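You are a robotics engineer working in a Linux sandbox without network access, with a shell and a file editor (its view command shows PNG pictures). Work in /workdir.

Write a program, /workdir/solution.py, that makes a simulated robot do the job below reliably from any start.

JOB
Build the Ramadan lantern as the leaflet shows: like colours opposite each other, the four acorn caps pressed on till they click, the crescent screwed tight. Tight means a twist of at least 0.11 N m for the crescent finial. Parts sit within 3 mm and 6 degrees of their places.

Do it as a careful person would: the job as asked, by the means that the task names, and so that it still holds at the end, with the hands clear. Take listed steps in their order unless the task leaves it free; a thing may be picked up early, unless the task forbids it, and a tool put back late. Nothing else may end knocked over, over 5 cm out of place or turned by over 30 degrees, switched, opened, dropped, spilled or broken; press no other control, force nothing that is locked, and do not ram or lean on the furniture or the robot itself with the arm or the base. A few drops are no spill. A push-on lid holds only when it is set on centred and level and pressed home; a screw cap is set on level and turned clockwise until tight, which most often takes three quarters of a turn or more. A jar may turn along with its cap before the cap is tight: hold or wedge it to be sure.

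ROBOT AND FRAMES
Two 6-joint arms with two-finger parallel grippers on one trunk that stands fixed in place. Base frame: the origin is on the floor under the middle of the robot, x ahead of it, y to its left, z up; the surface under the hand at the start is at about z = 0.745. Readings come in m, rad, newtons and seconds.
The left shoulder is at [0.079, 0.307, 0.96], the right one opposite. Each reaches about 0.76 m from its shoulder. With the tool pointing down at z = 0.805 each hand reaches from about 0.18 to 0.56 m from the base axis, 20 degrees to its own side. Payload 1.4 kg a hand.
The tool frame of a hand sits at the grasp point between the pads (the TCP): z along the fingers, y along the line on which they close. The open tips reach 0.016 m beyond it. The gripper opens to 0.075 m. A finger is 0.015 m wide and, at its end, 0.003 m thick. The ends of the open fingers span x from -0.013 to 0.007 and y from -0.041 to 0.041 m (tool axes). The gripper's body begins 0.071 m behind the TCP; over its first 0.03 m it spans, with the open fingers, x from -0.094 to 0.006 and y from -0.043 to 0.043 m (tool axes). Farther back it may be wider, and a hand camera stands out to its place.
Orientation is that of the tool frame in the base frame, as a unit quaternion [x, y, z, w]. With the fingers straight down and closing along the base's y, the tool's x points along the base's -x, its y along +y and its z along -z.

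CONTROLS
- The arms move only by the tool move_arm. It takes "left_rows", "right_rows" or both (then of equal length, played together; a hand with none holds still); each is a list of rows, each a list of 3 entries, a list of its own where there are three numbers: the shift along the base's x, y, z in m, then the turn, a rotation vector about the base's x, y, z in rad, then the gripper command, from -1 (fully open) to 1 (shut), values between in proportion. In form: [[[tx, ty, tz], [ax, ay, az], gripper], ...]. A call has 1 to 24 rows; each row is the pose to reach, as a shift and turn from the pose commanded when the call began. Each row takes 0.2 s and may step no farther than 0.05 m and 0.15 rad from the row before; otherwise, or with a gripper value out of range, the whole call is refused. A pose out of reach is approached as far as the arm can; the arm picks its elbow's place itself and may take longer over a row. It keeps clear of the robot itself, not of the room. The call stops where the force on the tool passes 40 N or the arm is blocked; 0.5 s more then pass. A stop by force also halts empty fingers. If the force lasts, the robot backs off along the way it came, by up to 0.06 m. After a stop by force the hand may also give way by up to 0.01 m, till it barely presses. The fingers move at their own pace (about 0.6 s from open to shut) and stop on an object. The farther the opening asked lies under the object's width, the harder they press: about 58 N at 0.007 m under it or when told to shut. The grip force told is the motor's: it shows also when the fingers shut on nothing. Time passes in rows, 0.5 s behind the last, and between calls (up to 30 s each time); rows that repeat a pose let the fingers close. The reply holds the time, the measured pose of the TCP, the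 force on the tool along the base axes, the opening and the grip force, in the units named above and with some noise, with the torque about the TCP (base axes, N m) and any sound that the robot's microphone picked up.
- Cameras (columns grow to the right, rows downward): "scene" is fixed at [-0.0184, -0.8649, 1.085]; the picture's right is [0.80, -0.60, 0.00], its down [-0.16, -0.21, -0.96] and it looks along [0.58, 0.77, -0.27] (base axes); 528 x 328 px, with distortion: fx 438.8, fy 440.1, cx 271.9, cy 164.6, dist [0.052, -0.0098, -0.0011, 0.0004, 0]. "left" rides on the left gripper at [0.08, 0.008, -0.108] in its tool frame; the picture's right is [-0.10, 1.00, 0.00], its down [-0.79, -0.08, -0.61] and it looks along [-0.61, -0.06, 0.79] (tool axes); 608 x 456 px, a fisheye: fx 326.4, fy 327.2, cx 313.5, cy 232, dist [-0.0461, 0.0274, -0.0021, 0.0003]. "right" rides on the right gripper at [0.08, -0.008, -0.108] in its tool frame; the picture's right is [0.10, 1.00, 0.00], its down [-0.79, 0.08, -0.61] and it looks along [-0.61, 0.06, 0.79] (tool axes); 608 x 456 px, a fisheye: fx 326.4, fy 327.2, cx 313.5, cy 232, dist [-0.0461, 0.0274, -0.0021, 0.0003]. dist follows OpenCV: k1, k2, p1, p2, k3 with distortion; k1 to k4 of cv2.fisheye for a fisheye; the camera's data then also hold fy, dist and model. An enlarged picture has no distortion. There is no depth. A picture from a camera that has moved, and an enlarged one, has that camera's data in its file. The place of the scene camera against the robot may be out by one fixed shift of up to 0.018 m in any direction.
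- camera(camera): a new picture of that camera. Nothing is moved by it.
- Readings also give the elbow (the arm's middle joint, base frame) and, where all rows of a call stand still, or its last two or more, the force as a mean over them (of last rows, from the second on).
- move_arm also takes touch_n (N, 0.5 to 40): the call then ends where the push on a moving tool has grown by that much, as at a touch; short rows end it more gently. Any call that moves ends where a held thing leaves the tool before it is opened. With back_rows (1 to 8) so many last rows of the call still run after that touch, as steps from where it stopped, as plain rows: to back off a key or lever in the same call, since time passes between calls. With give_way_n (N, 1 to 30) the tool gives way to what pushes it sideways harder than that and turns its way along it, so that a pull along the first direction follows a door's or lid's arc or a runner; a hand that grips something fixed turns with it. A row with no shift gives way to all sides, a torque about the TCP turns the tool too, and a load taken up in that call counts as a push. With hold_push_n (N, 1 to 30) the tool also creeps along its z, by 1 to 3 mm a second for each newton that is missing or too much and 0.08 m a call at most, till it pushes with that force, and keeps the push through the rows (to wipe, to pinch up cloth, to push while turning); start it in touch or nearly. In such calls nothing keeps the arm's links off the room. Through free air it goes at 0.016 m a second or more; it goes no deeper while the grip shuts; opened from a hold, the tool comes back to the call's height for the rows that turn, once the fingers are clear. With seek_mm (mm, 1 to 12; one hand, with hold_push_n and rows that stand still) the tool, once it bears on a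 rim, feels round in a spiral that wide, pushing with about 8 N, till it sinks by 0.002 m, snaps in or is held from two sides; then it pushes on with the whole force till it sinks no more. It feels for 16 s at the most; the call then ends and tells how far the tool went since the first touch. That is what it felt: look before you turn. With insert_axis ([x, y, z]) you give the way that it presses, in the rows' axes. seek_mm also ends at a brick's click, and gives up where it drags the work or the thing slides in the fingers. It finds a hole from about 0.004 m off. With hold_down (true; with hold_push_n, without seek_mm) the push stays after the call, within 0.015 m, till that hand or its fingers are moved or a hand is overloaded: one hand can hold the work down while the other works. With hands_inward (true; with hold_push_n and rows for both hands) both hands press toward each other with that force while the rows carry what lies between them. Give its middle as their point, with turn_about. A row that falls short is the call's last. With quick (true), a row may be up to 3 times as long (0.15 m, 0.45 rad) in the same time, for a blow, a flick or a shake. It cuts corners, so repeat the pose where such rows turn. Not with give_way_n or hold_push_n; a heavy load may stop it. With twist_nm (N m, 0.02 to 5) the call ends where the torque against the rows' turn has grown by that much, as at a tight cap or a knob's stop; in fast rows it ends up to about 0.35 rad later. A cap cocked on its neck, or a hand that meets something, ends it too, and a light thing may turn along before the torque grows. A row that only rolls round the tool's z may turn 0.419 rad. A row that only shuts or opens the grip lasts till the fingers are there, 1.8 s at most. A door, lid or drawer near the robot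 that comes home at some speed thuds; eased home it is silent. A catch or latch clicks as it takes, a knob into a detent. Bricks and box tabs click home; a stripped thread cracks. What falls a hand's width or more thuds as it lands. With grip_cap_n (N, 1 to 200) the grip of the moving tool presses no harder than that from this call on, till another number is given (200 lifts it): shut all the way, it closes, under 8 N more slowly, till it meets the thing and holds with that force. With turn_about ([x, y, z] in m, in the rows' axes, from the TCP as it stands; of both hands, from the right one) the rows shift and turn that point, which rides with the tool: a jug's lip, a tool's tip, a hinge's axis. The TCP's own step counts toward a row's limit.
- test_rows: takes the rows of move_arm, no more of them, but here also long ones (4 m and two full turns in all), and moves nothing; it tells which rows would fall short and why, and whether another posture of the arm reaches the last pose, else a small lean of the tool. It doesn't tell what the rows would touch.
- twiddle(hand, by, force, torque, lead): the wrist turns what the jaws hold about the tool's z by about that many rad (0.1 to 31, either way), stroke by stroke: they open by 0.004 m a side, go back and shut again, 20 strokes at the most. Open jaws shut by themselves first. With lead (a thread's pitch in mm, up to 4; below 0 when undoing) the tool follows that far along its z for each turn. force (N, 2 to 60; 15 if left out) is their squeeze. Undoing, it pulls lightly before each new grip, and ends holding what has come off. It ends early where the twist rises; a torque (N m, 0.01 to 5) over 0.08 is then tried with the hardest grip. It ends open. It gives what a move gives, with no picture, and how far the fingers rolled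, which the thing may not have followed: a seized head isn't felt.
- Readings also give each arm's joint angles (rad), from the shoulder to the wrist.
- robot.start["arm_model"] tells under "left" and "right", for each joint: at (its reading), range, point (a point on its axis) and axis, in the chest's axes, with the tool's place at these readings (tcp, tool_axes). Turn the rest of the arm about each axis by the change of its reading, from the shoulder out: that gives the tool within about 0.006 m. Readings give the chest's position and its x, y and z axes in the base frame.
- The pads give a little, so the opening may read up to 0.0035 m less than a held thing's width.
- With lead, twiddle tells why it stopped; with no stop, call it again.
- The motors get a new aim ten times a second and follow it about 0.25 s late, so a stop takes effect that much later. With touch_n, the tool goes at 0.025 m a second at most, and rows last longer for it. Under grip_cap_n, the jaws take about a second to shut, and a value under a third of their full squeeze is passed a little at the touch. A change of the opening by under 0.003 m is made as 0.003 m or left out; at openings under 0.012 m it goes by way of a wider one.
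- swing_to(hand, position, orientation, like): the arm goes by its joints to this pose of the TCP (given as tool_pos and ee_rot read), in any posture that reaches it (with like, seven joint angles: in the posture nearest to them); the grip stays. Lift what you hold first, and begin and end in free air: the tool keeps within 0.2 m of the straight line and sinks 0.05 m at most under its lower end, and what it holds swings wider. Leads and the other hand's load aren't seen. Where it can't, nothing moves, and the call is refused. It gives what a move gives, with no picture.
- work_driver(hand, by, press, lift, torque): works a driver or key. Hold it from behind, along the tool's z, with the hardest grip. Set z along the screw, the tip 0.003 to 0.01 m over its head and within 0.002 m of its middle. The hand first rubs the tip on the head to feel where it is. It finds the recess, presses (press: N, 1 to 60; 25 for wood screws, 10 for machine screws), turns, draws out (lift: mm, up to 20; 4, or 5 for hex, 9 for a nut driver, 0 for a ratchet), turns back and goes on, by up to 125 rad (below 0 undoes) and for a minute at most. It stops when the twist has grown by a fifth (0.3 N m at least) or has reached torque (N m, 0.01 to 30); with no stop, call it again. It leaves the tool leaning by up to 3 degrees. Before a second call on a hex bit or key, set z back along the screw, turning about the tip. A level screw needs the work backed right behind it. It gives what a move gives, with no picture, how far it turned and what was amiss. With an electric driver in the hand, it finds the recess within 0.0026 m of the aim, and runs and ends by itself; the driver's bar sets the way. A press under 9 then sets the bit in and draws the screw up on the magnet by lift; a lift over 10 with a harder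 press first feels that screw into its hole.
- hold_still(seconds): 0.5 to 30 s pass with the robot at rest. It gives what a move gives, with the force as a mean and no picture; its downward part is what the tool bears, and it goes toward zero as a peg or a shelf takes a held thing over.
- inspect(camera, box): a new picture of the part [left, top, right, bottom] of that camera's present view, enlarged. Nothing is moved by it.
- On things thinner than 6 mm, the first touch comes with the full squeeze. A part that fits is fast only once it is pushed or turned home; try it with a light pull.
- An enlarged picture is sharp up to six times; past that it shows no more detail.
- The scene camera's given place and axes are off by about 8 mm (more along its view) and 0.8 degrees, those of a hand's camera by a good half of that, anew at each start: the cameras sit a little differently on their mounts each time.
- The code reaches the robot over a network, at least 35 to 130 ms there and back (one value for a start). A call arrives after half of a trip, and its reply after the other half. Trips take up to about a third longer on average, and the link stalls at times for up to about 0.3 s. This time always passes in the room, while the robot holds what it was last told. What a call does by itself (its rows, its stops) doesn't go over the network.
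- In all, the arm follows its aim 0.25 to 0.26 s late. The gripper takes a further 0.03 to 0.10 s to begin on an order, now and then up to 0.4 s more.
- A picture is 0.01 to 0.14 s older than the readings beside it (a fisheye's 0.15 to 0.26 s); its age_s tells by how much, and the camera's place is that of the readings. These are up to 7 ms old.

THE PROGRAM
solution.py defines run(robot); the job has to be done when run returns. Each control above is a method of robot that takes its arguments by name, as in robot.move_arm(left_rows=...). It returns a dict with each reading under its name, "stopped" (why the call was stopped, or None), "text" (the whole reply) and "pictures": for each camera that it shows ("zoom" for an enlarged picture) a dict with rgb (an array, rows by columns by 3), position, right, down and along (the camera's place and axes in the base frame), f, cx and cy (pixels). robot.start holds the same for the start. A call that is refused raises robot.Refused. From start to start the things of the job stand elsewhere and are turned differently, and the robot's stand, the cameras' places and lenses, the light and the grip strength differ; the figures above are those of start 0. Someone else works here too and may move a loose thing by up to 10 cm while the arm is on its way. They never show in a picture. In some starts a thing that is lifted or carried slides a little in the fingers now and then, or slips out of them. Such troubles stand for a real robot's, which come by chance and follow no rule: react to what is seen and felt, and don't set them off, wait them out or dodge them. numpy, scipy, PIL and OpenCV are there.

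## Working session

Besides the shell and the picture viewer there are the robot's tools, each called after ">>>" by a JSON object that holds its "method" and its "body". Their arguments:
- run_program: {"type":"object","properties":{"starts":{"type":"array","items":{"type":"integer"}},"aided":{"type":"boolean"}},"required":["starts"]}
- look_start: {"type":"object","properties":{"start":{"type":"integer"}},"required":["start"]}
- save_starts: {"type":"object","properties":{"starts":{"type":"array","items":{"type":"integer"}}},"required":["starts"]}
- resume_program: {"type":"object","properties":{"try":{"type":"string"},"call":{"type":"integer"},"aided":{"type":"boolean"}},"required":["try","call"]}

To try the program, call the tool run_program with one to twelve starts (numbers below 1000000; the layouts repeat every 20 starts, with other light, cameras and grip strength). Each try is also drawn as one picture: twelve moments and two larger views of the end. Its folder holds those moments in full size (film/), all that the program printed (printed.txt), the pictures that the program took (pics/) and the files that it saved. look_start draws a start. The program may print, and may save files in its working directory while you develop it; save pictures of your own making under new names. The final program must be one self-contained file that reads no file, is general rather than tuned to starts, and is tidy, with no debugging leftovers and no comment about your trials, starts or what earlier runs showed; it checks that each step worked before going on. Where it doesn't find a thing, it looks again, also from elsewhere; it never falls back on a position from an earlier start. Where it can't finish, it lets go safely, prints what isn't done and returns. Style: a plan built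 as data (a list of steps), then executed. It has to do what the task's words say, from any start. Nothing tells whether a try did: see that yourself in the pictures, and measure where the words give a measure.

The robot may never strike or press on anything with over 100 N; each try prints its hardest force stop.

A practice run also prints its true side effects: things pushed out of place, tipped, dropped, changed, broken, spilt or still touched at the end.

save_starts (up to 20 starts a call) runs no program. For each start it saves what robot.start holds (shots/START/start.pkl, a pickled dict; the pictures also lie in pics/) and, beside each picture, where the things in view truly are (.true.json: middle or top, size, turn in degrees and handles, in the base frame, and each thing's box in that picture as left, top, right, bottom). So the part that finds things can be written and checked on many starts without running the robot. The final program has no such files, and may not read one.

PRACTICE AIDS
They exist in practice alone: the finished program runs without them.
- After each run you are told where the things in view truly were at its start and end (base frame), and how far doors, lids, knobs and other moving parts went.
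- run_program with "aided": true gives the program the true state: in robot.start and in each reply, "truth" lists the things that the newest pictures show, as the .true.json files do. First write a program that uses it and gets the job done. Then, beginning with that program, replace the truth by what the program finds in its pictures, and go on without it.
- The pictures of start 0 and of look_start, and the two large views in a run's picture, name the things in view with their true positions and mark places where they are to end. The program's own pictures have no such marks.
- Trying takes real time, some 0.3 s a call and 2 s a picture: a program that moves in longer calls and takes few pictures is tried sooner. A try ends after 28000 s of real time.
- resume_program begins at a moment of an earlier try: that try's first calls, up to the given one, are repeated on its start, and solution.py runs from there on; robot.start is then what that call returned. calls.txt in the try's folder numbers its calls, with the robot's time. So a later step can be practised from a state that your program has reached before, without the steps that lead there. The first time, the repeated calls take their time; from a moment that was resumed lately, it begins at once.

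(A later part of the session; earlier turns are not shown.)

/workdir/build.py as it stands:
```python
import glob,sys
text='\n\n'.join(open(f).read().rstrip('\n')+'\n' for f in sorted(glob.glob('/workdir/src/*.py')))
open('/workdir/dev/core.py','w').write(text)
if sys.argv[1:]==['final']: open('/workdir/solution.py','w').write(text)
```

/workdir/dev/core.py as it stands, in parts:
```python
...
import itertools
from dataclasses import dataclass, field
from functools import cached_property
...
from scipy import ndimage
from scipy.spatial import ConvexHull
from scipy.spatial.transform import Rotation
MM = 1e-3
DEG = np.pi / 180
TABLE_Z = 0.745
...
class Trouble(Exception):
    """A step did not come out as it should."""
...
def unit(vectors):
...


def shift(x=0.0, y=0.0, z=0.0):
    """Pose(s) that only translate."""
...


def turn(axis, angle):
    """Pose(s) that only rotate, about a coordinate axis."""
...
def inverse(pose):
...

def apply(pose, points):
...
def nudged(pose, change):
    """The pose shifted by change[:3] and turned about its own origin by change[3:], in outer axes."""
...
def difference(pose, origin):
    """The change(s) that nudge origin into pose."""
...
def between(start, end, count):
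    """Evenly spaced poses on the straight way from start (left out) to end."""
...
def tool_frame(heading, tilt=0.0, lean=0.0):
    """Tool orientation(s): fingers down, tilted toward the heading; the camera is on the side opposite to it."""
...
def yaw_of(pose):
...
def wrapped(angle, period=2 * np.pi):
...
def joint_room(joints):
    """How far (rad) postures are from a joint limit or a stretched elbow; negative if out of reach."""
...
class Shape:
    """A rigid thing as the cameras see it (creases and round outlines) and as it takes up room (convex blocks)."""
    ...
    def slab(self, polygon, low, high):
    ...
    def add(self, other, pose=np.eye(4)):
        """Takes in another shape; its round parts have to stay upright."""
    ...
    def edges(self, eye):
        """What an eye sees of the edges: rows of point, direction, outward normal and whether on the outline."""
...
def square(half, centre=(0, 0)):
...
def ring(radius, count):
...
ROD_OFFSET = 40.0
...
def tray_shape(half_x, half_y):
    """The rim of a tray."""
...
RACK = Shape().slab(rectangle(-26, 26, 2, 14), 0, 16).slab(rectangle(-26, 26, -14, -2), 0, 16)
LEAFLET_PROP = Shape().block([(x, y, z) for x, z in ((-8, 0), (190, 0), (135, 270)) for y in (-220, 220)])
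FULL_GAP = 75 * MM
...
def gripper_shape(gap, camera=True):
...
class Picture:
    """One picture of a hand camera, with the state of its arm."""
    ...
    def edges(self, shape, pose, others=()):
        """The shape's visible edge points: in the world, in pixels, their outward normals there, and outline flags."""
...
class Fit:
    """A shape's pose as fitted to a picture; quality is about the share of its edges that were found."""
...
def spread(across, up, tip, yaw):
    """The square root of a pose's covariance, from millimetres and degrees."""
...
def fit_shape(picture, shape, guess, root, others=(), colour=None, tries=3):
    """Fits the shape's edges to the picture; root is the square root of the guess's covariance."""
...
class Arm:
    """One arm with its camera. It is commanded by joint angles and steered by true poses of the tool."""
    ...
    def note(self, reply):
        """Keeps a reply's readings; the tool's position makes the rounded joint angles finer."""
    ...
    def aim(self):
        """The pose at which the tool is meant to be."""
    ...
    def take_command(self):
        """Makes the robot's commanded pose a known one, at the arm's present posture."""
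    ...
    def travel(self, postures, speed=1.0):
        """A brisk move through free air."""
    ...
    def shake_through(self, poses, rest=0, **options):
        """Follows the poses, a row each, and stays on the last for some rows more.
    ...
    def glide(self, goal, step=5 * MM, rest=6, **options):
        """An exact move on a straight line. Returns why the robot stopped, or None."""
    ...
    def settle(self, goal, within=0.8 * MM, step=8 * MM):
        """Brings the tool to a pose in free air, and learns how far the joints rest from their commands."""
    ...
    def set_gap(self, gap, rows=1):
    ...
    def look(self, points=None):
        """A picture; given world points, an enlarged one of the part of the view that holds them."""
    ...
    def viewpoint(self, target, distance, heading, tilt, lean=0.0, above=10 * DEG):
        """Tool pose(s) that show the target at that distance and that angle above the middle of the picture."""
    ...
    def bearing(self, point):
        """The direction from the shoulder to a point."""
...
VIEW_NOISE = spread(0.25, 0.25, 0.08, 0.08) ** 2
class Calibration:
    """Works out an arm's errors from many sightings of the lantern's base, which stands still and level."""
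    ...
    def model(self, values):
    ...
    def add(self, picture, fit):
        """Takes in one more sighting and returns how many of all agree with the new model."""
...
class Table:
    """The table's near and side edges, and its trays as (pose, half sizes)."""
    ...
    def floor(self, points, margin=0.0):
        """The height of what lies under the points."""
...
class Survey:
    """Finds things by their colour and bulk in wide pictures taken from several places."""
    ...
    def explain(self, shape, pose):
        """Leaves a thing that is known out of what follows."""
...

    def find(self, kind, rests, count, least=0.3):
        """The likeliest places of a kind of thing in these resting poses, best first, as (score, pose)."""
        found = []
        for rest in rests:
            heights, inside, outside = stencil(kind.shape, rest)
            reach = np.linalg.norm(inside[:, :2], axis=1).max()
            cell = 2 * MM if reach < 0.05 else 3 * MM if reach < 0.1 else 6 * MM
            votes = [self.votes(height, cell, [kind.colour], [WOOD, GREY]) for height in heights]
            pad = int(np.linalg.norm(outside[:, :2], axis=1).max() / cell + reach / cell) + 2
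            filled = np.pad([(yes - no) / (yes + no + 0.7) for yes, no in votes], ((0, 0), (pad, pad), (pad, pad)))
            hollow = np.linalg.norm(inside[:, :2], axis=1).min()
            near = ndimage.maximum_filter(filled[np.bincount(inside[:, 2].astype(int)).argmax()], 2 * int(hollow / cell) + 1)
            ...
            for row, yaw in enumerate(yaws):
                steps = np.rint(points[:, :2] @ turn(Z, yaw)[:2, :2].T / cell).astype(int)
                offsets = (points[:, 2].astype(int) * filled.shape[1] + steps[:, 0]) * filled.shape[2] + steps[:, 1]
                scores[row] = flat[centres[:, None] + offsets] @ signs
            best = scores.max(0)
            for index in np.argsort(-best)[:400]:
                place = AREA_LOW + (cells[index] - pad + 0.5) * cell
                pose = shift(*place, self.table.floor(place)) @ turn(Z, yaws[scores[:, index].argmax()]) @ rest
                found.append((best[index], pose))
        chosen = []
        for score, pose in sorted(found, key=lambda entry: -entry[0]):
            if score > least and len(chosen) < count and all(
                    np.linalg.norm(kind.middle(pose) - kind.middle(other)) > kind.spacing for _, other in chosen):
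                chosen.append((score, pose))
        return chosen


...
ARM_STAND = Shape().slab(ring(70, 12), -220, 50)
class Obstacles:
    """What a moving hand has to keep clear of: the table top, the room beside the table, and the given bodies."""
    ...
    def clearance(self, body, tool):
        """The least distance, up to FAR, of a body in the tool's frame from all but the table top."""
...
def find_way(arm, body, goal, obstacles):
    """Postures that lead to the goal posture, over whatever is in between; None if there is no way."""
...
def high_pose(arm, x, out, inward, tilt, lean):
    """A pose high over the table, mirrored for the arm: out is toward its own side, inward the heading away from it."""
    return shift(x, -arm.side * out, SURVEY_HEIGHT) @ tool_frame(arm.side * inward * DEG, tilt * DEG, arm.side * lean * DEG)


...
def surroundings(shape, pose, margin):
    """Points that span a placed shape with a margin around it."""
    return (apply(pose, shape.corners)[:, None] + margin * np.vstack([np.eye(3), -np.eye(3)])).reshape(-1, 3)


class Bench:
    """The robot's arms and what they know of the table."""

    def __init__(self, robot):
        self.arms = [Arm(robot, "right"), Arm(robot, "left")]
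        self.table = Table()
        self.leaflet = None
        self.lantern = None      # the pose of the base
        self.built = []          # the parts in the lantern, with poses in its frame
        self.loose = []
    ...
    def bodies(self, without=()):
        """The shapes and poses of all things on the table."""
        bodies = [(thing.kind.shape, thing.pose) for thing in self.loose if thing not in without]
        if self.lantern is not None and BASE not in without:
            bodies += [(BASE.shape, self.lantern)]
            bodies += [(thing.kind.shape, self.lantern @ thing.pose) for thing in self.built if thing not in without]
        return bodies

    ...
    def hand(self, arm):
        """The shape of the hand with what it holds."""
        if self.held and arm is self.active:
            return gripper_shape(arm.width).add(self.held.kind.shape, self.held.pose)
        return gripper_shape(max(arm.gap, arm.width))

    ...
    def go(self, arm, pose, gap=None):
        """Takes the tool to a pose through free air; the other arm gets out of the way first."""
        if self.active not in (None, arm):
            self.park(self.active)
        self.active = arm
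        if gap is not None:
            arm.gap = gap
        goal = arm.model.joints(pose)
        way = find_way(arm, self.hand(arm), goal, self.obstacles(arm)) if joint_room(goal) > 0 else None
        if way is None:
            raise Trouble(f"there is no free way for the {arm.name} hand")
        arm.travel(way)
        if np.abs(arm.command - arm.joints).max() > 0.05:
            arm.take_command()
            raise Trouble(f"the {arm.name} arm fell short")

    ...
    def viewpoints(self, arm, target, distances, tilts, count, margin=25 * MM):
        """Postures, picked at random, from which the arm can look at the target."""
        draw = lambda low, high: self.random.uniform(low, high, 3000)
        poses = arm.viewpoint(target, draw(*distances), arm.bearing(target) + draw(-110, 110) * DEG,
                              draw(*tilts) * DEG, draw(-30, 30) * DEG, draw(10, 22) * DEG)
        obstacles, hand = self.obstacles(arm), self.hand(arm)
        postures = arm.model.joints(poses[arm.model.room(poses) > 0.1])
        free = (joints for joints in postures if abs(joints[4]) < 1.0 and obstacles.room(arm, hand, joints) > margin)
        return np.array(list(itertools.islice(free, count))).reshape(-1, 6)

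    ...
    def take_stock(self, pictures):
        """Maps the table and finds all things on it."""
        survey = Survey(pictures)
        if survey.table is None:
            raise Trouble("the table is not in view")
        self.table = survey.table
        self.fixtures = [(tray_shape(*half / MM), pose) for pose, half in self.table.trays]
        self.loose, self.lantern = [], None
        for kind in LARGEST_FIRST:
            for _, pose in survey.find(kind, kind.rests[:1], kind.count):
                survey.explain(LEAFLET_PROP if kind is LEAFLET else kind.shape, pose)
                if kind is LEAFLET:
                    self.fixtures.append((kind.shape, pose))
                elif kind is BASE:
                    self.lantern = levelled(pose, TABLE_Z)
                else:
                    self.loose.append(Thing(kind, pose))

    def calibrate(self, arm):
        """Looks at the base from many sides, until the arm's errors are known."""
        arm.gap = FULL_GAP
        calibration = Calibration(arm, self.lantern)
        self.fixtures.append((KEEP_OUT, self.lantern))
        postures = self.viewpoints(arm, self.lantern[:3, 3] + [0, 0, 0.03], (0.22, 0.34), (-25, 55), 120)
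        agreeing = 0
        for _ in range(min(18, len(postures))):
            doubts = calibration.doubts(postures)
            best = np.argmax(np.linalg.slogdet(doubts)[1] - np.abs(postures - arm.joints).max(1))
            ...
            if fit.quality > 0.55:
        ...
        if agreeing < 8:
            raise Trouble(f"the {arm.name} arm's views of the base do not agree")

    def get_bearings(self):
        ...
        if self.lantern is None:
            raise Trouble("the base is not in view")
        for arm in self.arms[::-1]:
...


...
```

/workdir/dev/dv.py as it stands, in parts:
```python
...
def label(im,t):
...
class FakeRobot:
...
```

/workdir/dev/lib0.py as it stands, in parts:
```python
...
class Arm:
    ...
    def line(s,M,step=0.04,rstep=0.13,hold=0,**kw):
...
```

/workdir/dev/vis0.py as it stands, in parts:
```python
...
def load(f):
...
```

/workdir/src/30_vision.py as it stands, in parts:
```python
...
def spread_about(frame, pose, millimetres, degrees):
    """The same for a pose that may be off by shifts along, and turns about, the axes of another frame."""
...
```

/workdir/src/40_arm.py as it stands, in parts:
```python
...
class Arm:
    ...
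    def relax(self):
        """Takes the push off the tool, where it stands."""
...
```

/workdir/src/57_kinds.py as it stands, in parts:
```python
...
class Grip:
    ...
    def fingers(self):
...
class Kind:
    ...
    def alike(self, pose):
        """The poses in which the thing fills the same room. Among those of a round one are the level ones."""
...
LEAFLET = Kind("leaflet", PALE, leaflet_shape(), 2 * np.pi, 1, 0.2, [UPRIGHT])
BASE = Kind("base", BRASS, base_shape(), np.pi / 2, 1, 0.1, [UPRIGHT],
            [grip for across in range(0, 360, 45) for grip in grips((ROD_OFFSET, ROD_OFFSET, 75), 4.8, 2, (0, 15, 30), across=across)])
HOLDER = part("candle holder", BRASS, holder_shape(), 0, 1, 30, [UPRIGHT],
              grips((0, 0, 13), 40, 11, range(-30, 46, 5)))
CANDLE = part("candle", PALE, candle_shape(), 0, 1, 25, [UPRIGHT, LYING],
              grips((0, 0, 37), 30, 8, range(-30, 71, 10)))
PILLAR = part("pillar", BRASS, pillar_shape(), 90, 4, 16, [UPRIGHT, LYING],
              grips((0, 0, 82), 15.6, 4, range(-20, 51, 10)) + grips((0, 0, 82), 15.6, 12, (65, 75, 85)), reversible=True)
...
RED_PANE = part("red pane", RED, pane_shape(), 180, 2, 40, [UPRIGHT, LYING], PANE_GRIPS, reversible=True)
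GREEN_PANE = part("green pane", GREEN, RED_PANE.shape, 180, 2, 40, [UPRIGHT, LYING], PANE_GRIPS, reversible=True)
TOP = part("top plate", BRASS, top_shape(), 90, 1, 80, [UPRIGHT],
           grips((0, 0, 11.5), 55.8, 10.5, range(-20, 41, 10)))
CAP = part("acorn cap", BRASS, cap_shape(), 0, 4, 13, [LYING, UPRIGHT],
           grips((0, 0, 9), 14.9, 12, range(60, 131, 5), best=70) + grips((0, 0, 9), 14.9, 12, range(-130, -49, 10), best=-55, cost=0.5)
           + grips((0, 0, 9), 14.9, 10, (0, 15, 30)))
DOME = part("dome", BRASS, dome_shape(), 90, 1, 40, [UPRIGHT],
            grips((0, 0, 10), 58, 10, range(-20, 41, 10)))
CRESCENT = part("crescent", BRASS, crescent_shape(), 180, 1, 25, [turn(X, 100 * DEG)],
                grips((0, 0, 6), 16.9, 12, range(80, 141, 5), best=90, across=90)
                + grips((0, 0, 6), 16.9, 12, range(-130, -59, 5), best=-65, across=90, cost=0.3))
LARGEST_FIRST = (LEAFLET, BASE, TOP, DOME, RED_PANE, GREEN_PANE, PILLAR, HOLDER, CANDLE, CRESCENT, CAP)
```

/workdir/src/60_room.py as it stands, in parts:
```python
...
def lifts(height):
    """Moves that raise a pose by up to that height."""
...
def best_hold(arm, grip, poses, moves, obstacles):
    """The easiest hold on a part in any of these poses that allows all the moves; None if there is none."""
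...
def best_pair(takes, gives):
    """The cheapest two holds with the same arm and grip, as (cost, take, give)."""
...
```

```bash
cd /workdir && export OMP_NUM_THREADS=1 OPENBLAS_NUM_THREADS=1
cat > src/70_bench.py <<'E'
# ---------------------------------------------------------------------------- the workplace

SURVEY_VIEWS = ((0.27, 0.34, 0, 0, 0), (0.40, 0.35, 0, 10, 0), (0.46, 0.33, 70, 0, -15),
                (0.45, 0.16, 20, 15, 0), (0.36, 0.02, 45, 12, 0), (0.30, 0.16, -35, 5, 0))
SURVEY_HEIGHT = 1.0
PARKING = (0.23, 0.34, 0, 0, 0)
NARROW_GAP = 16 * MM
OPEN_HAND = gripper_shape(FULL_GAP)
KEEP_OUT = Shape().slab(ring(330, 12), 0, 135)
GOOD_FIT = 0.45
ARM_DRIFT = spread(1.2, 1.5, 0.4, 0.5) ** 2


class Lost(Trouble):
    """A thing is not where it was thought to be."""


@dataclass(eq=False)
class Thing:
    kind: Kind
    pose: np.ndarray

    @property
    def middle(self):
        return self.kind.middle(self.pose)


def high_pose(arm, x, out, inward, tilt, lean):
    """A pose high over the table, mirrored for the arm: out is toward its own side, inward the heading away from it."""
    return shift(x, -arm.side * out, SURVEY_HEIGHT) @ tool_frame(arm.side * inward * DEG, tilt * DEG, arm.side * lean * DEG)


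def levelled(pose, height):
    return shift(*pose[:2, 3], height) @ turn(Z, yaw_of(pose))


def about(point, rotation):
    """The move(s) that rotate about a point."""
    return shift(*point) @ rotation @ shift(*-point)


def surroundings(shape, pose, margin):
    """Points that span a placed shape with a margin around it."""
    corners = shape.corners[::1 + len(shape.corners) // 400]
    return (apply(pose, corners)[:, None] + margin * np.vstack([np.eye(3), -np.eye(3)])).reshape(-1, 3)


class Bench:
    """The robot's arms and what they know of the table."""

    def __init__(self, robot):
        self.arms = [Arm(robot, "right"), Arm(robot, "left")]
        self.table = Table()
        self.lantern = None      # the pose of the base
        self.built = []          # the parts in the lantern, with poses in its frame
        self.loose = []
        self.fixtures = []
        self.held = None         # the part in the hand, with its pose in the tool's frame
        self.active = None       # the arm that is not parked
        self.random = np.random.default_rng(0)

    # what is where

    def assembly(self):
        """The lantern as far as it is built, as a kind of thing."""
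        shape = Shape().add(BASE.shape)
        for thing in self.built:
            shape.add(thing.kind.shape, thing.pose)
        return replace(BASE, shape=shape)

    def bodies(self, without=()):
        """The shapes and poses of all things on the table."""
        bodies = [(thing.kind.shape, thing.pose) for thing in self.loose if thing not in without]
        if self.lantern is not None and BASE not in without:
            bodies += [(BASE.shape, self.lantern)]
            bodies += [(thing.kind.shape, self.lantern @ thing.pose) for thing in self.built if thing not in without]
        return bodies

    def obstacles(self, arm, without=()):
        other = self.arms[arm is self.arms[0]]
        robot = [(OPEN_HAND, high_pose(other, *PARKING))]
        robot += [(ARM_STAND, shift(*each.model.stand[:3, 3])) for each in self.arms]
        return Obstacles(self.table, self.bodies(without) + self.fixtures + robot)

    def hand(self, arm):
        """The shape of the hand with what it holds."""
        if self.held and arm is self.active:
            return gripper_shape(arm.width).add(self.held.kind.shape, self.held.pose)
        return gripper_shape(max(arm.gap, arm.width))

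    # getting about

    def go(self, arm, pose, gap=None):
        """Takes the tool to a pose through free air; the other arm gets out of the way first."""
        if self.active not in (None, arm):
            self.park(self.active)
        self.active = arm
        if gap is not None:
            arm.gap = gap
        goal = arm.model.joints(pose)
        way = find_way(arm, self.hand(arm), goal, self.obstacles(arm)) if joint_room(goal) > 0 else None
        if way is None:
            raise Trouble(f"there is no free way for the {arm.name} hand")
        arm.travel(way)
        if not arm.command_known:
            arm.take_command()

    def park(self, arm):
        self.go(arm, high_pose(arm, *PARKING))
        self.active = None

    def viewpoints(self, arm, target, distances, tilts, count, margin=25 * MM):
        """Postures, picked at random, from which the arm can look at the target."""
        draw = lambda low, high: self.random.uniform(low, high, 3000)
        poses = arm.viewpoint(target, draw(*distances), arm.bearing(target) + draw(-110, 110) * DEG,
                              draw(*tilts) * DEG, draw(-30, 30) * DEG, draw(10, 22) * DEG)
        obstacles, hand = self.obstacles(arm), self.hand(arm)
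        postures = arm.model.joints(poses[arm.model.room(poses) > 0.1])
        free = (joints for joints in postures if abs(joints[4]) < 1.0 and obstacles.room(arm, hand, joints) > margin)
        return np.array(list(itertools.islice(free, count))).reshape(-1, 6)

    # looking round

    def overview(self, arm, scatter=0.0):
        """Wide pictures of the arm's half of the table."""
        pictures = []
        for view in SURVEY_VIEWS:
            pose = high_pose(arm, *view + scatter * self.random.uniform(-1, 1, 5) * (0.025, 0.025, 25, 8, 8))
            if arm.model.room(pose) > 0.02 and self.obstacles(arm).clearance(OPEN_HAND, pose) > 15 * MM:
                self.go(arm, pose, NARROW_GAP)
                pictures.append(arm.look())
        return pictures

    def map_table(self, pictures):
        """Finds the table, its trays, the leaflet and all parts."""
        survey = Survey(pictures)
        if survey.table is None:
            raise Trouble("the table is not in view")
        self.table = survey.table
        self.fixtures = [(tray_shape(*half / MM), pose) for pose, half in self.table.trays]
        self.fixtures += [(LEAFLET.shape, pose) for _, pose in survey.find(LEAFLET, 1)]
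        self.take_stock(survey)
        self.fixtures += [(RACK, thing.pose) for thing in self.loose if thing.kind.shape is RED_PANE.shape]

    def take_stock(self, survey):
        """Finds the lantern and the parts that are not in it yet."""
        for shape, pose in self.fixtures:
            if shape is LEAFLET.shape:
                survey.explain(LEAFLET_PROP, pose)
        assembly = self.assembly()
        found = survey.find(assembly, 1)
        if not found:
            raise Lost("the base is not in view")
        pose = levelled(found[0][1], TABLE_Z)
        if self.lantern is None:
            self.lantern = pose
        change = difference(pose, self.lantern)
        change[5] = wrapped(change[5], BASE.period)
        if np.linalg.norm(change[:2]) > 12 * MM or abs(change[5]) > 10 * DEG:
            self.lantern = nudged(self.lantern, change)
        survey.explain(assembly.shape, self.lantern)
        self.loose = []
        for kind in LARGEST_FIRST:
            for _, pose in survey.find(kind, kind.count - sum(thing.kind is kind for thing in self.built)):
                survey.explain(kind.shape, pose)
                self.loose.append(Thing(kind, pose))

    def look_round(self):
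        """Finds all things anew, from other places than before."""
        arms = sorted(self.arms, key=lambda arm: arm is not self.active)
        self.take_stock(Survey([picture for arm in arms for picture in self.overview(arm, 1.0)], self.table))

    def calibrate(self, arm):
        """Looks at the base from many sides, until the arm's errors are known."""
        arm.gap = FULL_GAP
        calibration = Calibration(arm, self.lantern)
        self.fixtures.append((KEEP_OUT, self.lantern))
        postures = self.viewpoints(arm, self.lantern[:3, 3] + [0, 0, 0.03], (0.22, 0.34), (-25, 55), 120)
        agreeing = 0
        for _ in range(min(18, len(postures))):
            doubts = calibration.doubts(postures)
            best = np.argmax(np.linalg.slogdet(doubts)[1] - np.abs(postures - arm.joints).max(1))
            self.go(arm, arm.model.tool(postures[best]))
            postures = np.delete(postures, best, 0)
            picture = arm.look(surroundings(BASE.shape, self.lantern, 15 * MM))
            fit = fit_shape(picture, BASE.shape, self.lantern, np.linalg.cholesky(doubts[best] + 4 * VIEW_NOISE))
            if fit.quality > 0.55:
                agreeing = calibration.add(picture, fit)
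            if agreeing >= 10:
                break
        self.fixtures.pop()
        if agreeing < 8:
            raise Trouble(f"the {arm.name} arm's views of the base do not agree")

    def get_bearings(self):
        for arm in self.arms:
            arm.take_command()
        self.park(self.arms[1])
        pictures = {arm: self.overview(arm) for arm in self.arms}
        self.map_table(sum(pictures.values(), []))
        for arm in self.arms[::-1]:
            self.calibrate(arm)
            for picture in pictures[arm]:
                picture.place(arm.model)
        self.map_table(sum(pictures.values(), []))

    # looking closely

    def examine(self, arm, kind, pose, others):
        """Goes where the thing shows well and fits it there; the pose need only be rough."""
        middle, size = kind.middle(pose), np.ptp(kind.shape.corners, axis=0).max()
        if self.active not in (None, arm):
            self.park(self.active)
        postures = self.viewpoints(arm, middle, (0.18 + 0.4 * size, 0.21 + 0.6 * size), (-15, 35), 12)
        if not len(postures):
            raise Trouble(f"there is no place to look at the {kind.name} from")
        shown = np.array([len(Picture(arm.lens, arm.model, joints, 0.0, arm.gap).edges(kind.shape, pose, others)[0])
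                          for joints in postures])
        self.go(arm, arm.model.tool(postures[np.argmax(shown / (shown.max() + 1) - 0.1 * np.abs(postures - arm.joints).max(1))]))
        picture = arm.look(surroundings(kind.shape, pose, 14 * MM))
        upright = pose[2, 2] > 0.9
        span = kind.period if upright else 2 * np.pi
        yaws = wrapped(np.arange(0, max(span, 0.01), 30 * DEG), span or 1)
        fits = []
        for guess in about(middle, turn(Z, yaws)) @ pose:
            root = spread_about(shift(*middle), guess, (5, 5, 2.5), (1.5, 1.5, 12) if upright else (7, 7, 12))
            fits.append(fit_shape(picture, kind.shape, guess, root, others, kind.colour, 4 if len(yaws) < 4 else 1))
        fit = max(fits, key=Fit.merit)
        if fit.quality < GOOD_FIT:
            raise Lost(f"the {kind.name} is not where it was")
        return fit

    def sight_lantern(self, arm, focus=None):
        """The lantern's pose as the arm's camera sees it now; focus is the world points to enlarge."""
        shape = self.assembly().shape
        picture = arm.look(surroundings(shape, self.lantern, 3 * MM) if focus is None else focus)
        others = self.bodies(without=[BASE])
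        if self.held:
            others.append((self.held.kind.shape, picture.tool @ self.held.pose))
        fit = fit_shape(picture, shape, self.lantern, spread(2.5, 1.5, 0.3, 1.5), others, tries=2)
        if fit.quality < GOOD_FIT:
            raise Lost("the lantern is not where it was")
        self.lantern = levelled(fit.pose, TABLE_Z)
        return fit.pose, picture
E
cat > src/80_hands.py <<'E'
# ---------------------------------------------------------------------------- handling parts

PICK_HEIGHT = 44 * MM
HOVER = 4 * MM


class Handler(Bench):
    """Picks parts up, carries them and sets them down."""

    def __init__(self, robot):
        super().__init__(robot)
        self.grip = None         # how the held part was taken
        self.way_out = None      # while the hand is down among things: the height at which it is free again

    # choosing holds

    def holds(self, kind, poses, moves, without=(), among=None):
        """The best hold for each arm and grip on a part in one of these poses."""
        found = []
        for arm in self.arms:
            obstacles = self.obstacles(arm, without)
            found += [best_hold(arm, grip, poses, moves, obstacles) for grip in kind.grips
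                      if among is None or any(hold.arm is arm and hold.grip is grip for hold in among)]
        return [hold for hold in found if hold]

    def takes(self, thing, among=None):
        return self.holds(thing.kind, thing.kind.alike(thing.pose), lifts(PICK_HEIGHT), among=among)

    def free_spots(self, arm, thing):
        """Flat places with much room around them and within easy reach, best first."""
        places = np.mgrid[0.2:0.6:0.01, -0.55:0.55:0.01].reshape(2, -1).T
        radius = np.ptp(thing.kind.shape.corners, axis=0).max() / 2
        places = places[self.table.holds(places, radius + 0.04)]
        places = np.c_[places, self.table.floor(places)]
        flat = np.vstack([apply(pose, shape.skin) for shape, pose in self.fixtures])
        tall = np.vstack([apply(pose, shape.skin) for shape, pose in self.bodies(without=[thing])])
        edge, room = (cKDTree(points[:, :2]).query(places[:, :2])[0] - radius for points in (flat, tall))
        reach = np.linalg.norm(places[:, :2] - arm.model.stand[:2, 3], axis=1)
        merit = np.minimum(room, 0.09) + 0.3 * np.minimum(edge, 0.05) - 0.4 * np.abs(reach - 0.33)
        spots = []
        for index in sorted(np.flatnonzero((edge > 0.012) & (room > 0.02)), key=lambda index: -merit[index]):
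            if len(spots) < 3 and all(np.linalg.norm(places[index] - spot) > 0.06 for spot in spots):
                spots.append(places[index])
        return spots

    def plan_detour(self, thing, takes, gives):
        """The best way to set a thing down so that it can be taken for its goal, as (cost, take, put)."""
        kind, best = thing.kind, (np.inf, None, None)
        for spot in self.free_spots(min(takes, key=lambda hold: hold.cost).arm, thing):
            for rest in kind.rests:
                span = max(kind.period, 0.01) if rest[2, 2] > 0.99 else 2 * np.pi
                for yaw in np.arange(0, span, 30 * DEG):
                    poses = kind.alike(shift(*spot) @ turn(Z, yaw) @ rest)
                    onward = best_pair(self.holds(kind, poses, lifts(PICK_HEIGHT), [thing], gives), gives)[0]
                    if onward < best[0]:
                        cost, take, put = best_pair(takes, self.holds(kind, poses, lifts(PICK_HEIGHT), [thing], takes))
                        best = min(best, (cost + onward, take, put), key=lambda plan: plan[0])
            if best[1]:
                break
        return best

    # the hand's work

    def pick(self, thing, fit, take):
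        """Takes a thing up. The fit is from a first look; a second one is taken from just above it."""
        arm, kind = take.arm, thing.kind
        self.go(arm, shift(z=PICK_HEIGHT) @ take.tool, take.grip.opening)
        picture = arm.look(surroundings(kind.shape, thing.pose, 6 * MM))
        root = np.linalg.cholesky(4 * fit.covariance + ARM_DRIFT)
        fit = fit_shape(picture, kind.shape, thing.pose, root, self.bodies(without=[thing]), kind.colour)
        if fit.quality < GOOD_FIT:
            raise Lost(f"the {kind.name} has moved")
        tool = fit.pose @ inverse(thing.pose) @ take.tool
        thing.pose = fit.pose
        self.reach_down(arm, tool, 16 * MM)
        self.shut(arm, take.grip, kind)
        self.loose.remove(thing)
        self.held, self.grip = Thing(kind, inverse(take.grip.pose)), take.grip
        self.withdraw(arm)
        self.check_hold(arm)

    def reach_down(self, arm, tool, height):
        """Brings the open fingers straight down to a pose, having settled at that height over it."""
        self.way_out = arm.aim[2, 3]
        arm.settle(shift(z=height) @ tool)
        arm.glide(tool, 4 * MM)
        if np.linalg.norm(difference(arm.tool, tool)[:3]) > 3.5 * MM:
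            raise Lost("something is in the fingers' way")

    def shut(self, arm, grip, kind):
        arm.set_gap(0, 2)
        if not -3.5 * MM < arm.width - grip.width < 2.5 * MM:
            raise Lost(f"the fingers missed the {kind.name}")

    def withdraw(self, arm):
        """Lifts the hand straight out from among the things."""
        if self.way_out is not None:
            arm.glide(shift(z=self.way_out - arm.aim[2, 3]) @ arm.aim, 7 * MM, 1)
        self.way_out = None

    def check_hold(self, arm):
        """Sees how the part sits in the fingers."""
        kind = self.held.kind
        if arm.width > self.grip.width - 3.5 * MM:
            picture = arm.look(surroundings(kind.shape, arm.tool @ self.held.pose, 8 * MM))
            guess, pads = picture.tool @ self.held.pose, picture.tool @ shift(z=self.grip.pad)
            fits = [fit_shape(picture, kind.shape, guess, spread_about(pads, guess, *sizes), (), kind.colour)
                    for sizes in (((1.2, 0.5, 1.2), (0.6, 2, 0.6)), ((5, 0.7, 5), (1.5, 10, 1.5)))]
            fit = fits[fits[1].quality > fits[0].quality + 0.06]
            if fit.quality > GOOD_FIT:
                self.held.pose = inverse(picture.tool) @ fit.pose
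                return
        raise Lost(f"the {kind.name} is not in the fingers as it should be")

    def bring(self, arm, poses, moves, height):
        """Carries the held part to that height over the easiest of its goal poses, and returns this pose."""
        grip = replace(self.grip, pose=inverse(self.held.pose))
        hold = best_hold(arm, grip, poses, moves, self.obstacles(arm))
        if hold is None:
            raise Trouble(f"the {self.held.kind.name} cannot be set down as it is held")
        self.go(arm, shift(z=height) @ hold.tool)
        self.way_out = arm.aim[2, 3]
        self.check_hold(arm)
        return hold.pose

    def feel_down(self, arm, tool, depth, beyond):
        """Lowers the tool to a depth along a goal pose's vertical, circling where the part does not go in."""
        goal = shift(z=depth - beyond) @ tool
        arm.glide(goal, 2.5 * MM, 3)
        for radius in (1.5, 3, 4.5, None):
            if arm.tool[2, 3] - tool[2, 3] < depth + 1.5 * MM:
                return
            if radius:
                angles = np.arange(1, 17) * np.pi / 4
                sizes = radius * MM * np.minimum(1, np.minimum(np.arange(1, 17), np.arange(16)[::-1]) / 3)
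                arm.shake_through(shift(sizes * np.cos(angles), sizes * np.sin(angles)) @ goal, 3)
        raise Trouble(f"the {self.held.kind.name} does not go in")

    def release(self, arm):
        """Lets the held part go where it is, and lifts the hand off."""
        width = 2 * np.abs(apply(self.held.pose, self.held.kind.shape.corners)[:, 1]).max()
        arm.glide(arm.tool, rest=3)
        arm.set_gap(max(width + 10 * MM, self.grip.opening) if width < 0.05 else self.grip.opening)
        self.held = None
        arm.bias = np.zeros(6)
        self.withdraw(arm)

    def put_down(self, arm, pose):
        """Sets the held part on the table, and returns it as a loose thing."""
        kind = self.held.kind
        pose = self.bring(arm, kind.alike(pose), lifts(PICK_HEIGHT), PICK_HEIGHT)
        tool = pose @ inverse(self.held.pose)
        arm.settle(shift(z=8 * MM) @ tool)
        arm.glide(shift(z=-3 * MM) @ tool, 2 * MM, 3)
        self.loose.append(Thing(kind, arm.tool @ self.held.pose))
        self.release(arm)
        return self.loose[-1]

    def fetch(self, kind, poses, moves):
        """Gets a part of that kind into a hand, held so that it can be brought to one of these poses."""
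        things = [thing for thing in self.loose if thing.kind is kind]
        if not things:
            raise Lost(f"no {kind.name} is in view")
        gives = self.holds(kind, poses, moves)
        if not gives:
            raise Trouble(f"the place of the {kind.name} is out of reach")
        thing = min(things, key=lambda thing: best_pair(self.takes(thing, gives), gives)[0])
        for _ in range(3):
            arm = min(self.arms, key=lambda arm: np.linalg.norm(thing.middle[:2] - arm.model.stand[:2, 3]))
            fit = self.examine(arm, kind, thing.pose, self.bodies(without=[thing]))
            thing.pose = fit.pose
            takes = self.takes(thing)
            if not takes:
                raise Trouble(f"the {kind.name} cannot be got at")
            cost, take, put = best_pair(takes, gives)
            detour = self.plan_detour(thing, takes, gives) if cost > 4 else (np.inf,)
            if cost < detour[0] + 0.5:
                return self.pick(thing, fit, take)
            if detour[0] == np.inf:
                break
            _, take, put = detour
            self.pick(thing, fit, take)
            thing = self.put_down(take.arm, put.pose)
        raise Trouble(f"the {kind.name} cannot be turned the right way")
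E
cat > src/85_build.py <<'E'
# ---------------------------------------------------------------------------- building

ATTEMPTS = 6
EASY_REACH = 0.28


@dataclass
class Step:
    """One step of the plan. A part's seat is in the lantern's frame; the heights are in millimetres over the seat."""
    text: str
    action: object
    kind: Kind = None
    seat: np.ndarray = None
    entries: tuple = ()      # where the part has to find its way into or onto something
    clear: float = 0.0       # where it is clear of the lantern


class Builder(Handler):
    """Carries out the steps of the plan."""

    def look_over(self, step):
        self.get_bearings()

    # the base

    def work_place(self):
        """The pose nearest to both shoulders to which the base can slide on a straight line."""
        ideal = np.mean([arm.model.stand[:2, 3] for arm in self.arms], axis=0) + (EASY_REACH, 0)
        places = np.mgrid[0.25:0.6:0.01, -0.25:0.25:0.01].reshape(2, -1).T
        places = places[self.table.holds(places, 0.085)]
        obstacles = self.obstacles(self.arms[0], [BASE])
        least = min(obstacles.clearance(BASE.shape, self.lantern), 22 * MM) - 3 * MM
        for place in places[np.argsort(np.linalg.norm(places - ideal, axis=1))]:
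            pose = shift(*place, TABLE_Z) @ turn(Z, yaw_of(self.lantern) - wrapped(yaw_of(self.lantern), BASE.period))
            if all(obstacles.clearance(BASE.shape, each) > least for each in between(self.lantern, pose, 8)[::-1]):
                return pose
        return self.lantern

    def slide_base(self, step):
        """Draws the base by one of its rods to where both hands reach all of it."""
        for _ in range(4):
            goal = self.work_place()
            change = difference(goal, self.lantern)
            if np.linalg.norm(change[:2]) < 16 * MM and abs(change[5]) < 15 * DEG:
                return
            self.drag(goal)

    def drag(self, goal):
        options = []
        moves = between(self.lantern, goal, 3) @ inverse(self.lantern)
        for pose in BASE.alike(self.lantern):
            takes = self.holds(BASE, pose[None], lifts(0.08))
            cost, take, _ = best_pair(takes, self.holds(BASE, pose[None], np.concatenate([moves, lifts(0.08) @ moves[-1]]), [BASE], takes))
            ahead = unit(apply(pose, np.array([1.0, 1.0, 0.0])) - pose[:3, 3]) @ unit(goal[:3, 3] - pose[:3, 3])
            options.append((cost - 1.5 * ahead, take))
        take = min(options, key=lambda option: option[0])[1]
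        if take is None:
            raise Trouble("no rod of the base can be got at")
        arm, tool = take.arm, inverse(self.lantern) @ take.tool
        self.go(arm, shift(z=0.08) @ take.tool, take.grip.opening)
        start = self.sight_lantern(arm)[0]
        self.reach_down(arm, start @ tool, 0.062)
        self.shut(arm, take.grip, BASE)
        way = between(self.lantern, goal, 4 + 4 * int(np.linalg.norm(difference(goal, self.lantern) * [1, 1, 0, 0, 0, 0.1]) / 0.028))
        way = np.concatenate([way, [goal] * 4]) @ inverse(self.lantern) @ start @ tool
        for stretch in np.split(way, len(way) // 4):
            arm.shake_through(stretch)
            arm.bias = (arm.bias + 0.5 * (arm.joints - arm.command - arm.bias)).clip(-0.25, 0.25)
        arm.relax()
        arm.set_gap(24 * MM)
        self.lantern = levelled(arm.tool @ inverse(tool), TABLE_Z)
        self.withdraw(arm)
        self.lantern = levelled(self.examine(arm, BASE, self.lantern, self.bodies(without=[BASE])).pose, TABLE_Z)

    # the parts

    def line_up(self, step, moves, seats):
        """Fetches the part and brings it just over its first entry. Returns the tool's pose with the part seated."""
        poses = self.lantern @ seats
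        if not self.held:
            self.fetch(step.kind, poses, moves)
        arm, before = self.active, self.lantern
        seat = inverse(before) @ self.bring(arm, poses, moves, step.clear * MM)
        for within in (1.2, 0.6):
            tool = self.sight_lantern(arm)[0] @ seat @ inverse(self.held.pose)
            if arm.aim[2, 3] - tool[2, 3] > (step.entries[0] + 40) * MM:
                arm.settle(shift(z=(step.clear - 12) * MM) @ tool, 2 * MM)
            arm.settle(shift(z=step.entries[0] * MM + HOVER) @ tool, within * MM)
            if within > 1:
                self.check_hold(arm)
        return tool

    def insert(self, step):
        """Puts a part into its seat from above."""
        tool = self.line_up(step, lifts(step.clear * MM), step.kind.alike(step.seat))
        arm = self.active
        for entry in step.entries:
            if arm.aim[2, 3] - tool[2, 3] > (entry + 8) * MM:
                arm.glide(shift(z=(entry + 2) * MM) @ tool, 5 * MM, 2)
            self.feel_down(arm, tool, max(entry - 7, 0) * MM, 4 * MM)
        if step.entries[-1] > 7:
            arm.glide(shift(z=2 * MM) @ tool, 5 * MM, 0)
            self.feel_down(arm, tool, 0, 4 * MM)
        self.loose.append(Thing(step.kind, arm.tool @ self.held.pose))
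        self.release(arm)
        self.check_seat(arm, step, self.loose[-1])

    def check_seat(self, arm, step, thing):
        """Makes sure that a part which has been let go sits in its seat."""
        lantern, picture = self.sight_lantern(arm)
        seat = min(lantern @ step.kind.alike(step.seat), key=lambda pose: np.abs(pose - thing.pose).sum())
        fit = fit_shape(picture, step.kind.shape, seat, spread(0.7, 2, 0.7, 1), self.bodies(without=[thing]), step.kind.colour)
        thing.pose = fit.pose
        if fit.quality < GOOD_FIT or np.linalg.norm(difference(fit.pose, seat)[:3]) > 2.5 * MM:
            raise Lost(f"the {step.kind.name} does not sit in its place")
        self.loose.remove(thing)
        self.built.append(Thing(step.kind, step.seat))
E
cat > src/90_plan.py <<'E'
# ---------------------------------------------------------------------------- the plan

def seat(x, y, z, yaw=0):
    return shift(x * MM, y * MM, z * MM) @ turn(Z, yaw * DEG)


CORNERS = square(ROD_OFFSET)
SIDES = ((RED_PANE, ROD_OFFSET, 0, 90), (RED_PANE, -ROD_OFFSET, 0, 90), (GREEN_PANE, 0, -ROD_OFFSET, 0), (GREEN_PANE, 0, ROD_OFFSET, 0))

PLAN = [
    Step("look over the table", Builder.look_over),
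    Step("draw the base within reach", Builder.slide_base),
    Step("set the candle holder into the base", Builder.insert, HOLDER, seat(0, 0, 13), (4,), 128),
    Step("stand the candle in the holder", Builder.insert, CANDLE, seat(0, 0, 16), (15,), 125),
    *[Step(f"slide pillar {number} over its rod", Builder.insert, PILLAR, seat(x, y, 13), (106, 4), 128)
      for number, (x, y) in enumerate(CORNERS, 1)],
    *[Step(f"slide a {kind.name} into the grooves", Builder.insert, kind, seat(x, y, 17, yaw), (91,), 122)
      for kind, x, y, yaw in SIDES],
    Step("lay the top plate over the rods", Builder.insert, TOP, seat(0, 0, 108), (11,), 36),
]
E
python3 - <<'E'
p='/workdir/src/00_head.py';s=open(p).read()
s=s.replace("import dataclass, field","import dataclass, field, replace").replace("import ConvexHull","import ConvexHull, cKDTree");open(p,'w').write(s)
p='/workdir/src/57_kinds.py';s=open(p).read()
s=s.replace("(LEAFLET, BASE, TOP, DOME,","(TOP, DOME,");open(p,'w').write(s)
p='/workdir/src/55_survey.py';s=open(p).read()
s=s.replace('''    def find(self, kind, rests, count, least=0.3):
        """The likeliest places of a kind of thing in these resting poses, best first, as (score, pose)."""
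        found = []
        for rest in rests:''','''    def find(self, kind, count, least=0.22):
        """The likeliest places of a kind of thing, best first, as (score, pose). Its first resting pose is the usual one."""
        found = []
        for rest in kind.rests if count > 0 else ():''')
s=s.replace("found.append((best[index], pose))","found.append((best[index] - 0.15 * (rest is not kind.rests[0]), pose))")
open(p,'w').write(s)
E
cat > dev/harness.py <<'E'
"""dev harness: logs, overlays, state pickles for resume"""
import sys; sys.path.insert(0,'/workdir/dev')
from dv import *
import core, os, traceback
LOG=None;NOW=[0.0];CALLS=[]
def log(*a):
    global LOG
    if LOG is None: LOG=open('log.txt','a')
    print('%6.1f'%NOW[0],*a,file=LOG,flush=True)
class Rec:
    def __init__(s,r): s._r=r;s.start=r.start;s.Refused=r.Refused;NOW[0]=r.start.get('t',0)
    def __getattr__(s,n):
        f=getattr(s._r,n)
        def g(**k):
            try: r=f(**k)
            except s.Refused as e: log('REFUSED',n,e);raise
            NOW[0]=r.get('t',NOW[0])
            std=('stopped','text','t','pictures','arm_model','truth','chest position','chest axes')
            ex={a:b for a,b in r.items() if a not in std and not a.startswith(('left_','right_')) and 'joints allow' not in a}
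            if r.get('stopped') or ex: log('  !',n,r.get('stopped'),ex)
            return r
        return g
def mmdeg(d): return np.round(np.r_[d[:3]*1e3,np.degrees(d[3:])],1).tolist()
NF=[0];FITS=[]
_fit=core.fit_shape
def name_of(shape):
    for k in (BASE,)+LARGEST_FIRST:
        if k.shape is shape or (len(k.shape.creases)==len(shape.creases) and len(k.shape.blocks)==len(shape.blocks)): return k.name.split()[-1]
    return 'lantern'
def fit_logged(picture,shape,guess,root,others=(),colour=None,tries=3):
    f=_fit(picture,shape,guess,root,others,colour,tries);who=sys._getframe(1).f_code.co_name
    if who=='<listcomp>': who=sys._getframe(2).f_code.co_name
    if who=='calibrate': return f
    key=id(picture),who,name_of(shape)
    if who=='examine' and FITS and FITS[-1][0]==key:
        if f.merit()<=FITS[-1][1]: return f
    else: NF[0]+=1
    FITS.append((key,f.merit(),picture))
    del FITS[:-1]
    d=difference(f.pose,guess)
    if who=='check_hold': T=inverse(picture.tool);d=difference(T@f.pose,T@guess)
    if who!='examine' or f.quality>.5: log('   fit%03d'%NF[0],who,name_of(shape),'q%.2f n%d s%.1f'%(f.quality,f.count,f.surprise),mmdeg(d))
    os.makedirs('fits',exist_ok=True)
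    cv2.imwrite('fits/%03d.jpg'%NF[0],label(draw(picture,[(shape,f.pose)],others=others),'%d %s %s %.2f'%(NF[0],who,name_of(shape),f.quality))[...,::-1])
    return f
core.fit_shape=fit_logged
_play=Arm.play
def play(s,commands,**o):
    r=_play(s,commands,**o);R=s.reply
    CALLS.append((NOW[0],s.name,s.command,s.joints,s.bias,R[s.name+'_ft_force'],R[s.name+'_moment'],s.width))
    who=[sys._getframe(i).f_code.co_name for i in (1,2,3)]
    if 'travel' not in who:
        w=[x for x in who if x not in('shake_through','glide')][0]
        log('     %-11s n%-2d off'%(w,len(commands)),mmdeg(difference(s.tool,s.aim)),'z %.1f'%(s.tool[2,3]*1e3-745),'F',R[s.name+'_ft_force'],'w %.1f'%(s.width*1e3))
    return r
Arm.play=play
def wrap(cls,name,fmt):
    f=getattr(cls,name)
    def g(s,*a,**k):
        log(' >',name,fmt(s,*a,**k));return f(s,*a,**k)
    setattr(cls,name,g)
def tl(T): return 'tilt %.0f head %.0f'%(np.degrees(np.arctan2(-T[2,0],-T[2,2])),np.degrees(np.arctan2(-T[0,1],T[1,1])))
wrap(Handler,'pick',lambda s,th,fit,take:f'{th.kind.name} {take.arm.name} at {th.middle} {tl(take.tool)} cost {take.cost:.2f}')
wrap(Handler,'put_down',lambda s,arm,p:f'{p[:3,3]}')
wrap(Builder,'drag',lambda s,g:f'{s.lantern[:2,3]} {np.degrees(yaw_of(s.lantern)):.0f} -> {g[:2,3]} {np.degrees(yaw_of(g)):.0f}')
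_ts=Bench.take_stock
def ts(s,survey):
    _ts(s,survey);log(' stock',s.lantern[:2,3],[(t.kind.name.split()[-1],*np.round(t.middle[:2]*1e3).astype(int).tolist())+(('lying',) if t.pose[2,2]<.9 and t.kind not in (CAP,CRESCENT) else ()) for t in s.loose])
Bench.take_stock=ts
KINDS={k.name:k for k in (BASE,LEAFLET)+LARGEST_FIRST}
class P(pickle.Pickler):
    def persistent_id(s,o):
        if isinstance(o,Rec): return ('robot',)
        if isinstance(o,Kind): return ('kind',o.name)
        if isinstance(o,Shape):
            for n,k in KINDS.items():
                if k.shape is o: return ('shape',n)
def load_state(f,robot):
    class U(pickle.Unpickler):
        def persistent_load(s,p): return robot if p[0]=='robot' else KINDS[p[1]] if p[0]=='kind' else KINDS[p[1]].shape
    b=U(open(f,'rb')).load()
    fresh=Builder.__new__(Builder)
    return b
def dev_run(robot,resume=None,until=99,strict=True,hook=None):
    robot=Rec(robot);first=0
    if resume:
        b=load_state('/workdir/runs/'+resume,robot);first=int(resume[-6:-4])
        for a in b.arms: a.note(robot.start)
    else: b=Builder(robot)
    if hook: hook(b)
    try:
        for i,step in list(enumerate(PLAN))[first:until]:
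            P(open('state%02d.pkl'%i,'wb')).dump(b);log('STEP',i,step.text);t0=time.process_time()
            if strict: step.action(b,step)
            else: b.carry_out(step)
        i+=1;P(open('state%02d.pkl'%i,'wb')).dump(b);log('STEP',i,'end');print('done')
    except Trouble as e:
        log('TROUBLE',e);print('step',i,step.text,':',e)
    finally: pickle.dump(CALLS,open('calls.pkl','wb'))
    return b
E
cat > dev/at.py <<'E'
"""at.py RUN STEP -> call number to resume at"""
import sys,re
run,step=sys.argv[1],sys.argv[2]
t=[float(l.split()[0]) for l in open(f'/workdir/runs/{run}/log.txt') if re.search(rf'STEP {int(step)} ',l)][0]
L=[l.split() for l in open(f'/workdir/runs/{run}/calls.txt')]
c=[l for l in L if l and l[0].isdigit() and l[3] not in('inspect','camera') and abs(float(l[1])-t)<.06]
print(c[-1])
E
cat > solution.py <<'E'
import sys; sys.path.insert(0,'/workdir/dev')
from harness import *
def run(robot): dev_run(robot,until=5)
E
python3 build.py
cat > /tmp/d1.py <<'E'
import sys; sys.path.insert(0,'/workdir/dev')
from dv import *
K={k.name:k for k in LARGEST_FIRST}
out,loose,table,lan=pickle.load(open(f'/workdir/runs/015_start{sys.argv[1]}/log.pkl','rb'))
b=Builder(FakeRobot(int(sys.argv[1])));b.table=table;b.lantern=lan;b.loose=[Thing(K[n],p) for n,p in loose];b.fixtures=[(tray_shape(*h/MM),p) for p,h in table.trays]
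def tl(T): return 'tilt %.0f head %.0f'%(np.degrees(np.arctan2(-T[2,0],-T[2,2])),np.degrees(np.arctan2(-T[0,1],T[1,1])))
t0=time.time();g=b.work_place();print(table.near,lan[:2,3],g[:2,3],time.time()-t0);b.lantern=g
steps=PLAN[2:]+[Step('',None,CAP,seat(x,y,111),(8,),34) for x,y in CORNERS]+[Step('',None,DOME,seat(0,0,115),(9,),40),Step('',None,CRESCENT,seat(0,0,180),(8,),30)]
for st in steps:
    t0=time.time();k=st.kind;poses=g@(st.seat@turn(Z,np.arange(24)*15*DEG) if k is CRESCENT else k.alike(st.seat));gives=b.holds(k,poses,lifts(st.clear*MM))
    th=min([t for t in b.loose if t.kind is k],key=lambda t:best_pair(b.takes(t,gives),gives)[0]);takes=b.takes(th);c,take,give=best_pair(takes,gives)
    print(k.name,len(takes),len(gives),'%.2f'%c,take and (take.arm.name,tl(take.tool),round(take.cost,2),tl(give.tool),round(give.cost,2)),'%.1fs'%(time.time()-t0))
    if c>4 and takes:
        c,take,put=b.plan_detour(th,takes,gives);print('   detour %.2f'%c,take and (tl(take.tool),tl(put.tool),put.pose[:3,3]),'%.1fs'%(time.time()-t0))
    b.loose.remove(th);b.built.append(Thing(k,st.seat))
E
python3 /tmp/d1.py 11
```

```text
0.243 [0.484 0.11 ] [0.34 0.08] 0.2099623680114746
candle holder 32 4 2.94 ('right', 'tilt 25 head 60', np.float64(0.61), 'tilt 25 head 45', np.float64(2.08)) 2.6s
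candle 16 8 1.61 ('right', 'tilt 20 head 15', np.float64(0.54), 'tilt 20 head 45', np.float64(0.87)) 1.2s
pillar 12 12 1.16 ('left', 'tilt 10 head 34', np.float64(0.55), 'tilt 10 head -0', np.float64(0.52)) 0.5s
pillar 11 17 1.17 ('left', 'tilt 10 head 34', np.float64(0.58), 'tilt 10 head -0', np.float64(0.49)) 0.4s
pillar 9 14 1.27 ('left', 'tilt 20 head 11', np.float64(0.59), 'tilt 20 head -90', np.float64(0.48)) 0.2s
pillar 5 12 1.43 ('left', 'tilt 30 head 23', np.float64(0.65), 'tilt 30 head -0', np.float64(0.48)) 0.2s
red pane 4 9 1.28 ('left', 'tilt 20 head 80', np.float64(0.58), 'tilt 20 head -90', np.float64(0.5)) 0.1s
red pane 5 10 1.89 ('left', 'tilt 40 head 80', np.float64(0.86), 'tilt 40 head -90', np.float64(0.63)) 0.1s
green pane 8 9 1.22 ('left', 'tilt 20 head 80', np.float64(0.55), 'tilt 20 head -0', np.float64(0.47)) 0.1s
green pane 0 7 inf None 0.1s
top plate 5 11 2.14 ('right', 'tilt 10 head 78', np.float64(1.25), 'tilt 10 head 90', np.float64(0.79)) 0.2s
acorn cap 21 11 2.91 ('left', 'tilt 40 head -52', np.float64(0.88), 'tilt -50 head 75', np.float64(1.49)) 1.0s
acorn cap 21 13 3.28 ('left', 'tilt 40 head -98', np.float64(1.13), 'tilt -50 head 90', np.float64(1.6)) 0.8s
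acorn cap 20 14 2.01 ('right', 'tilt -15 head 82', np.float64(0.74), 'tilt 75 head 60', np.float64(1.22)) 1.0s
acorn cap 0 13 inf None 1.0s
dome 4 11 1.71 ('right', 'tilt 30 head 21', np.float64(0.71), 'tilt 30 head 90', np.float64(0.69)) 0.2s
crescent 26 16 1.43 ('right', 'tilt -15 head -90', np.float64(0.76), 'tilt 85 head 60', np.float64(0.62)) 0.4s
```

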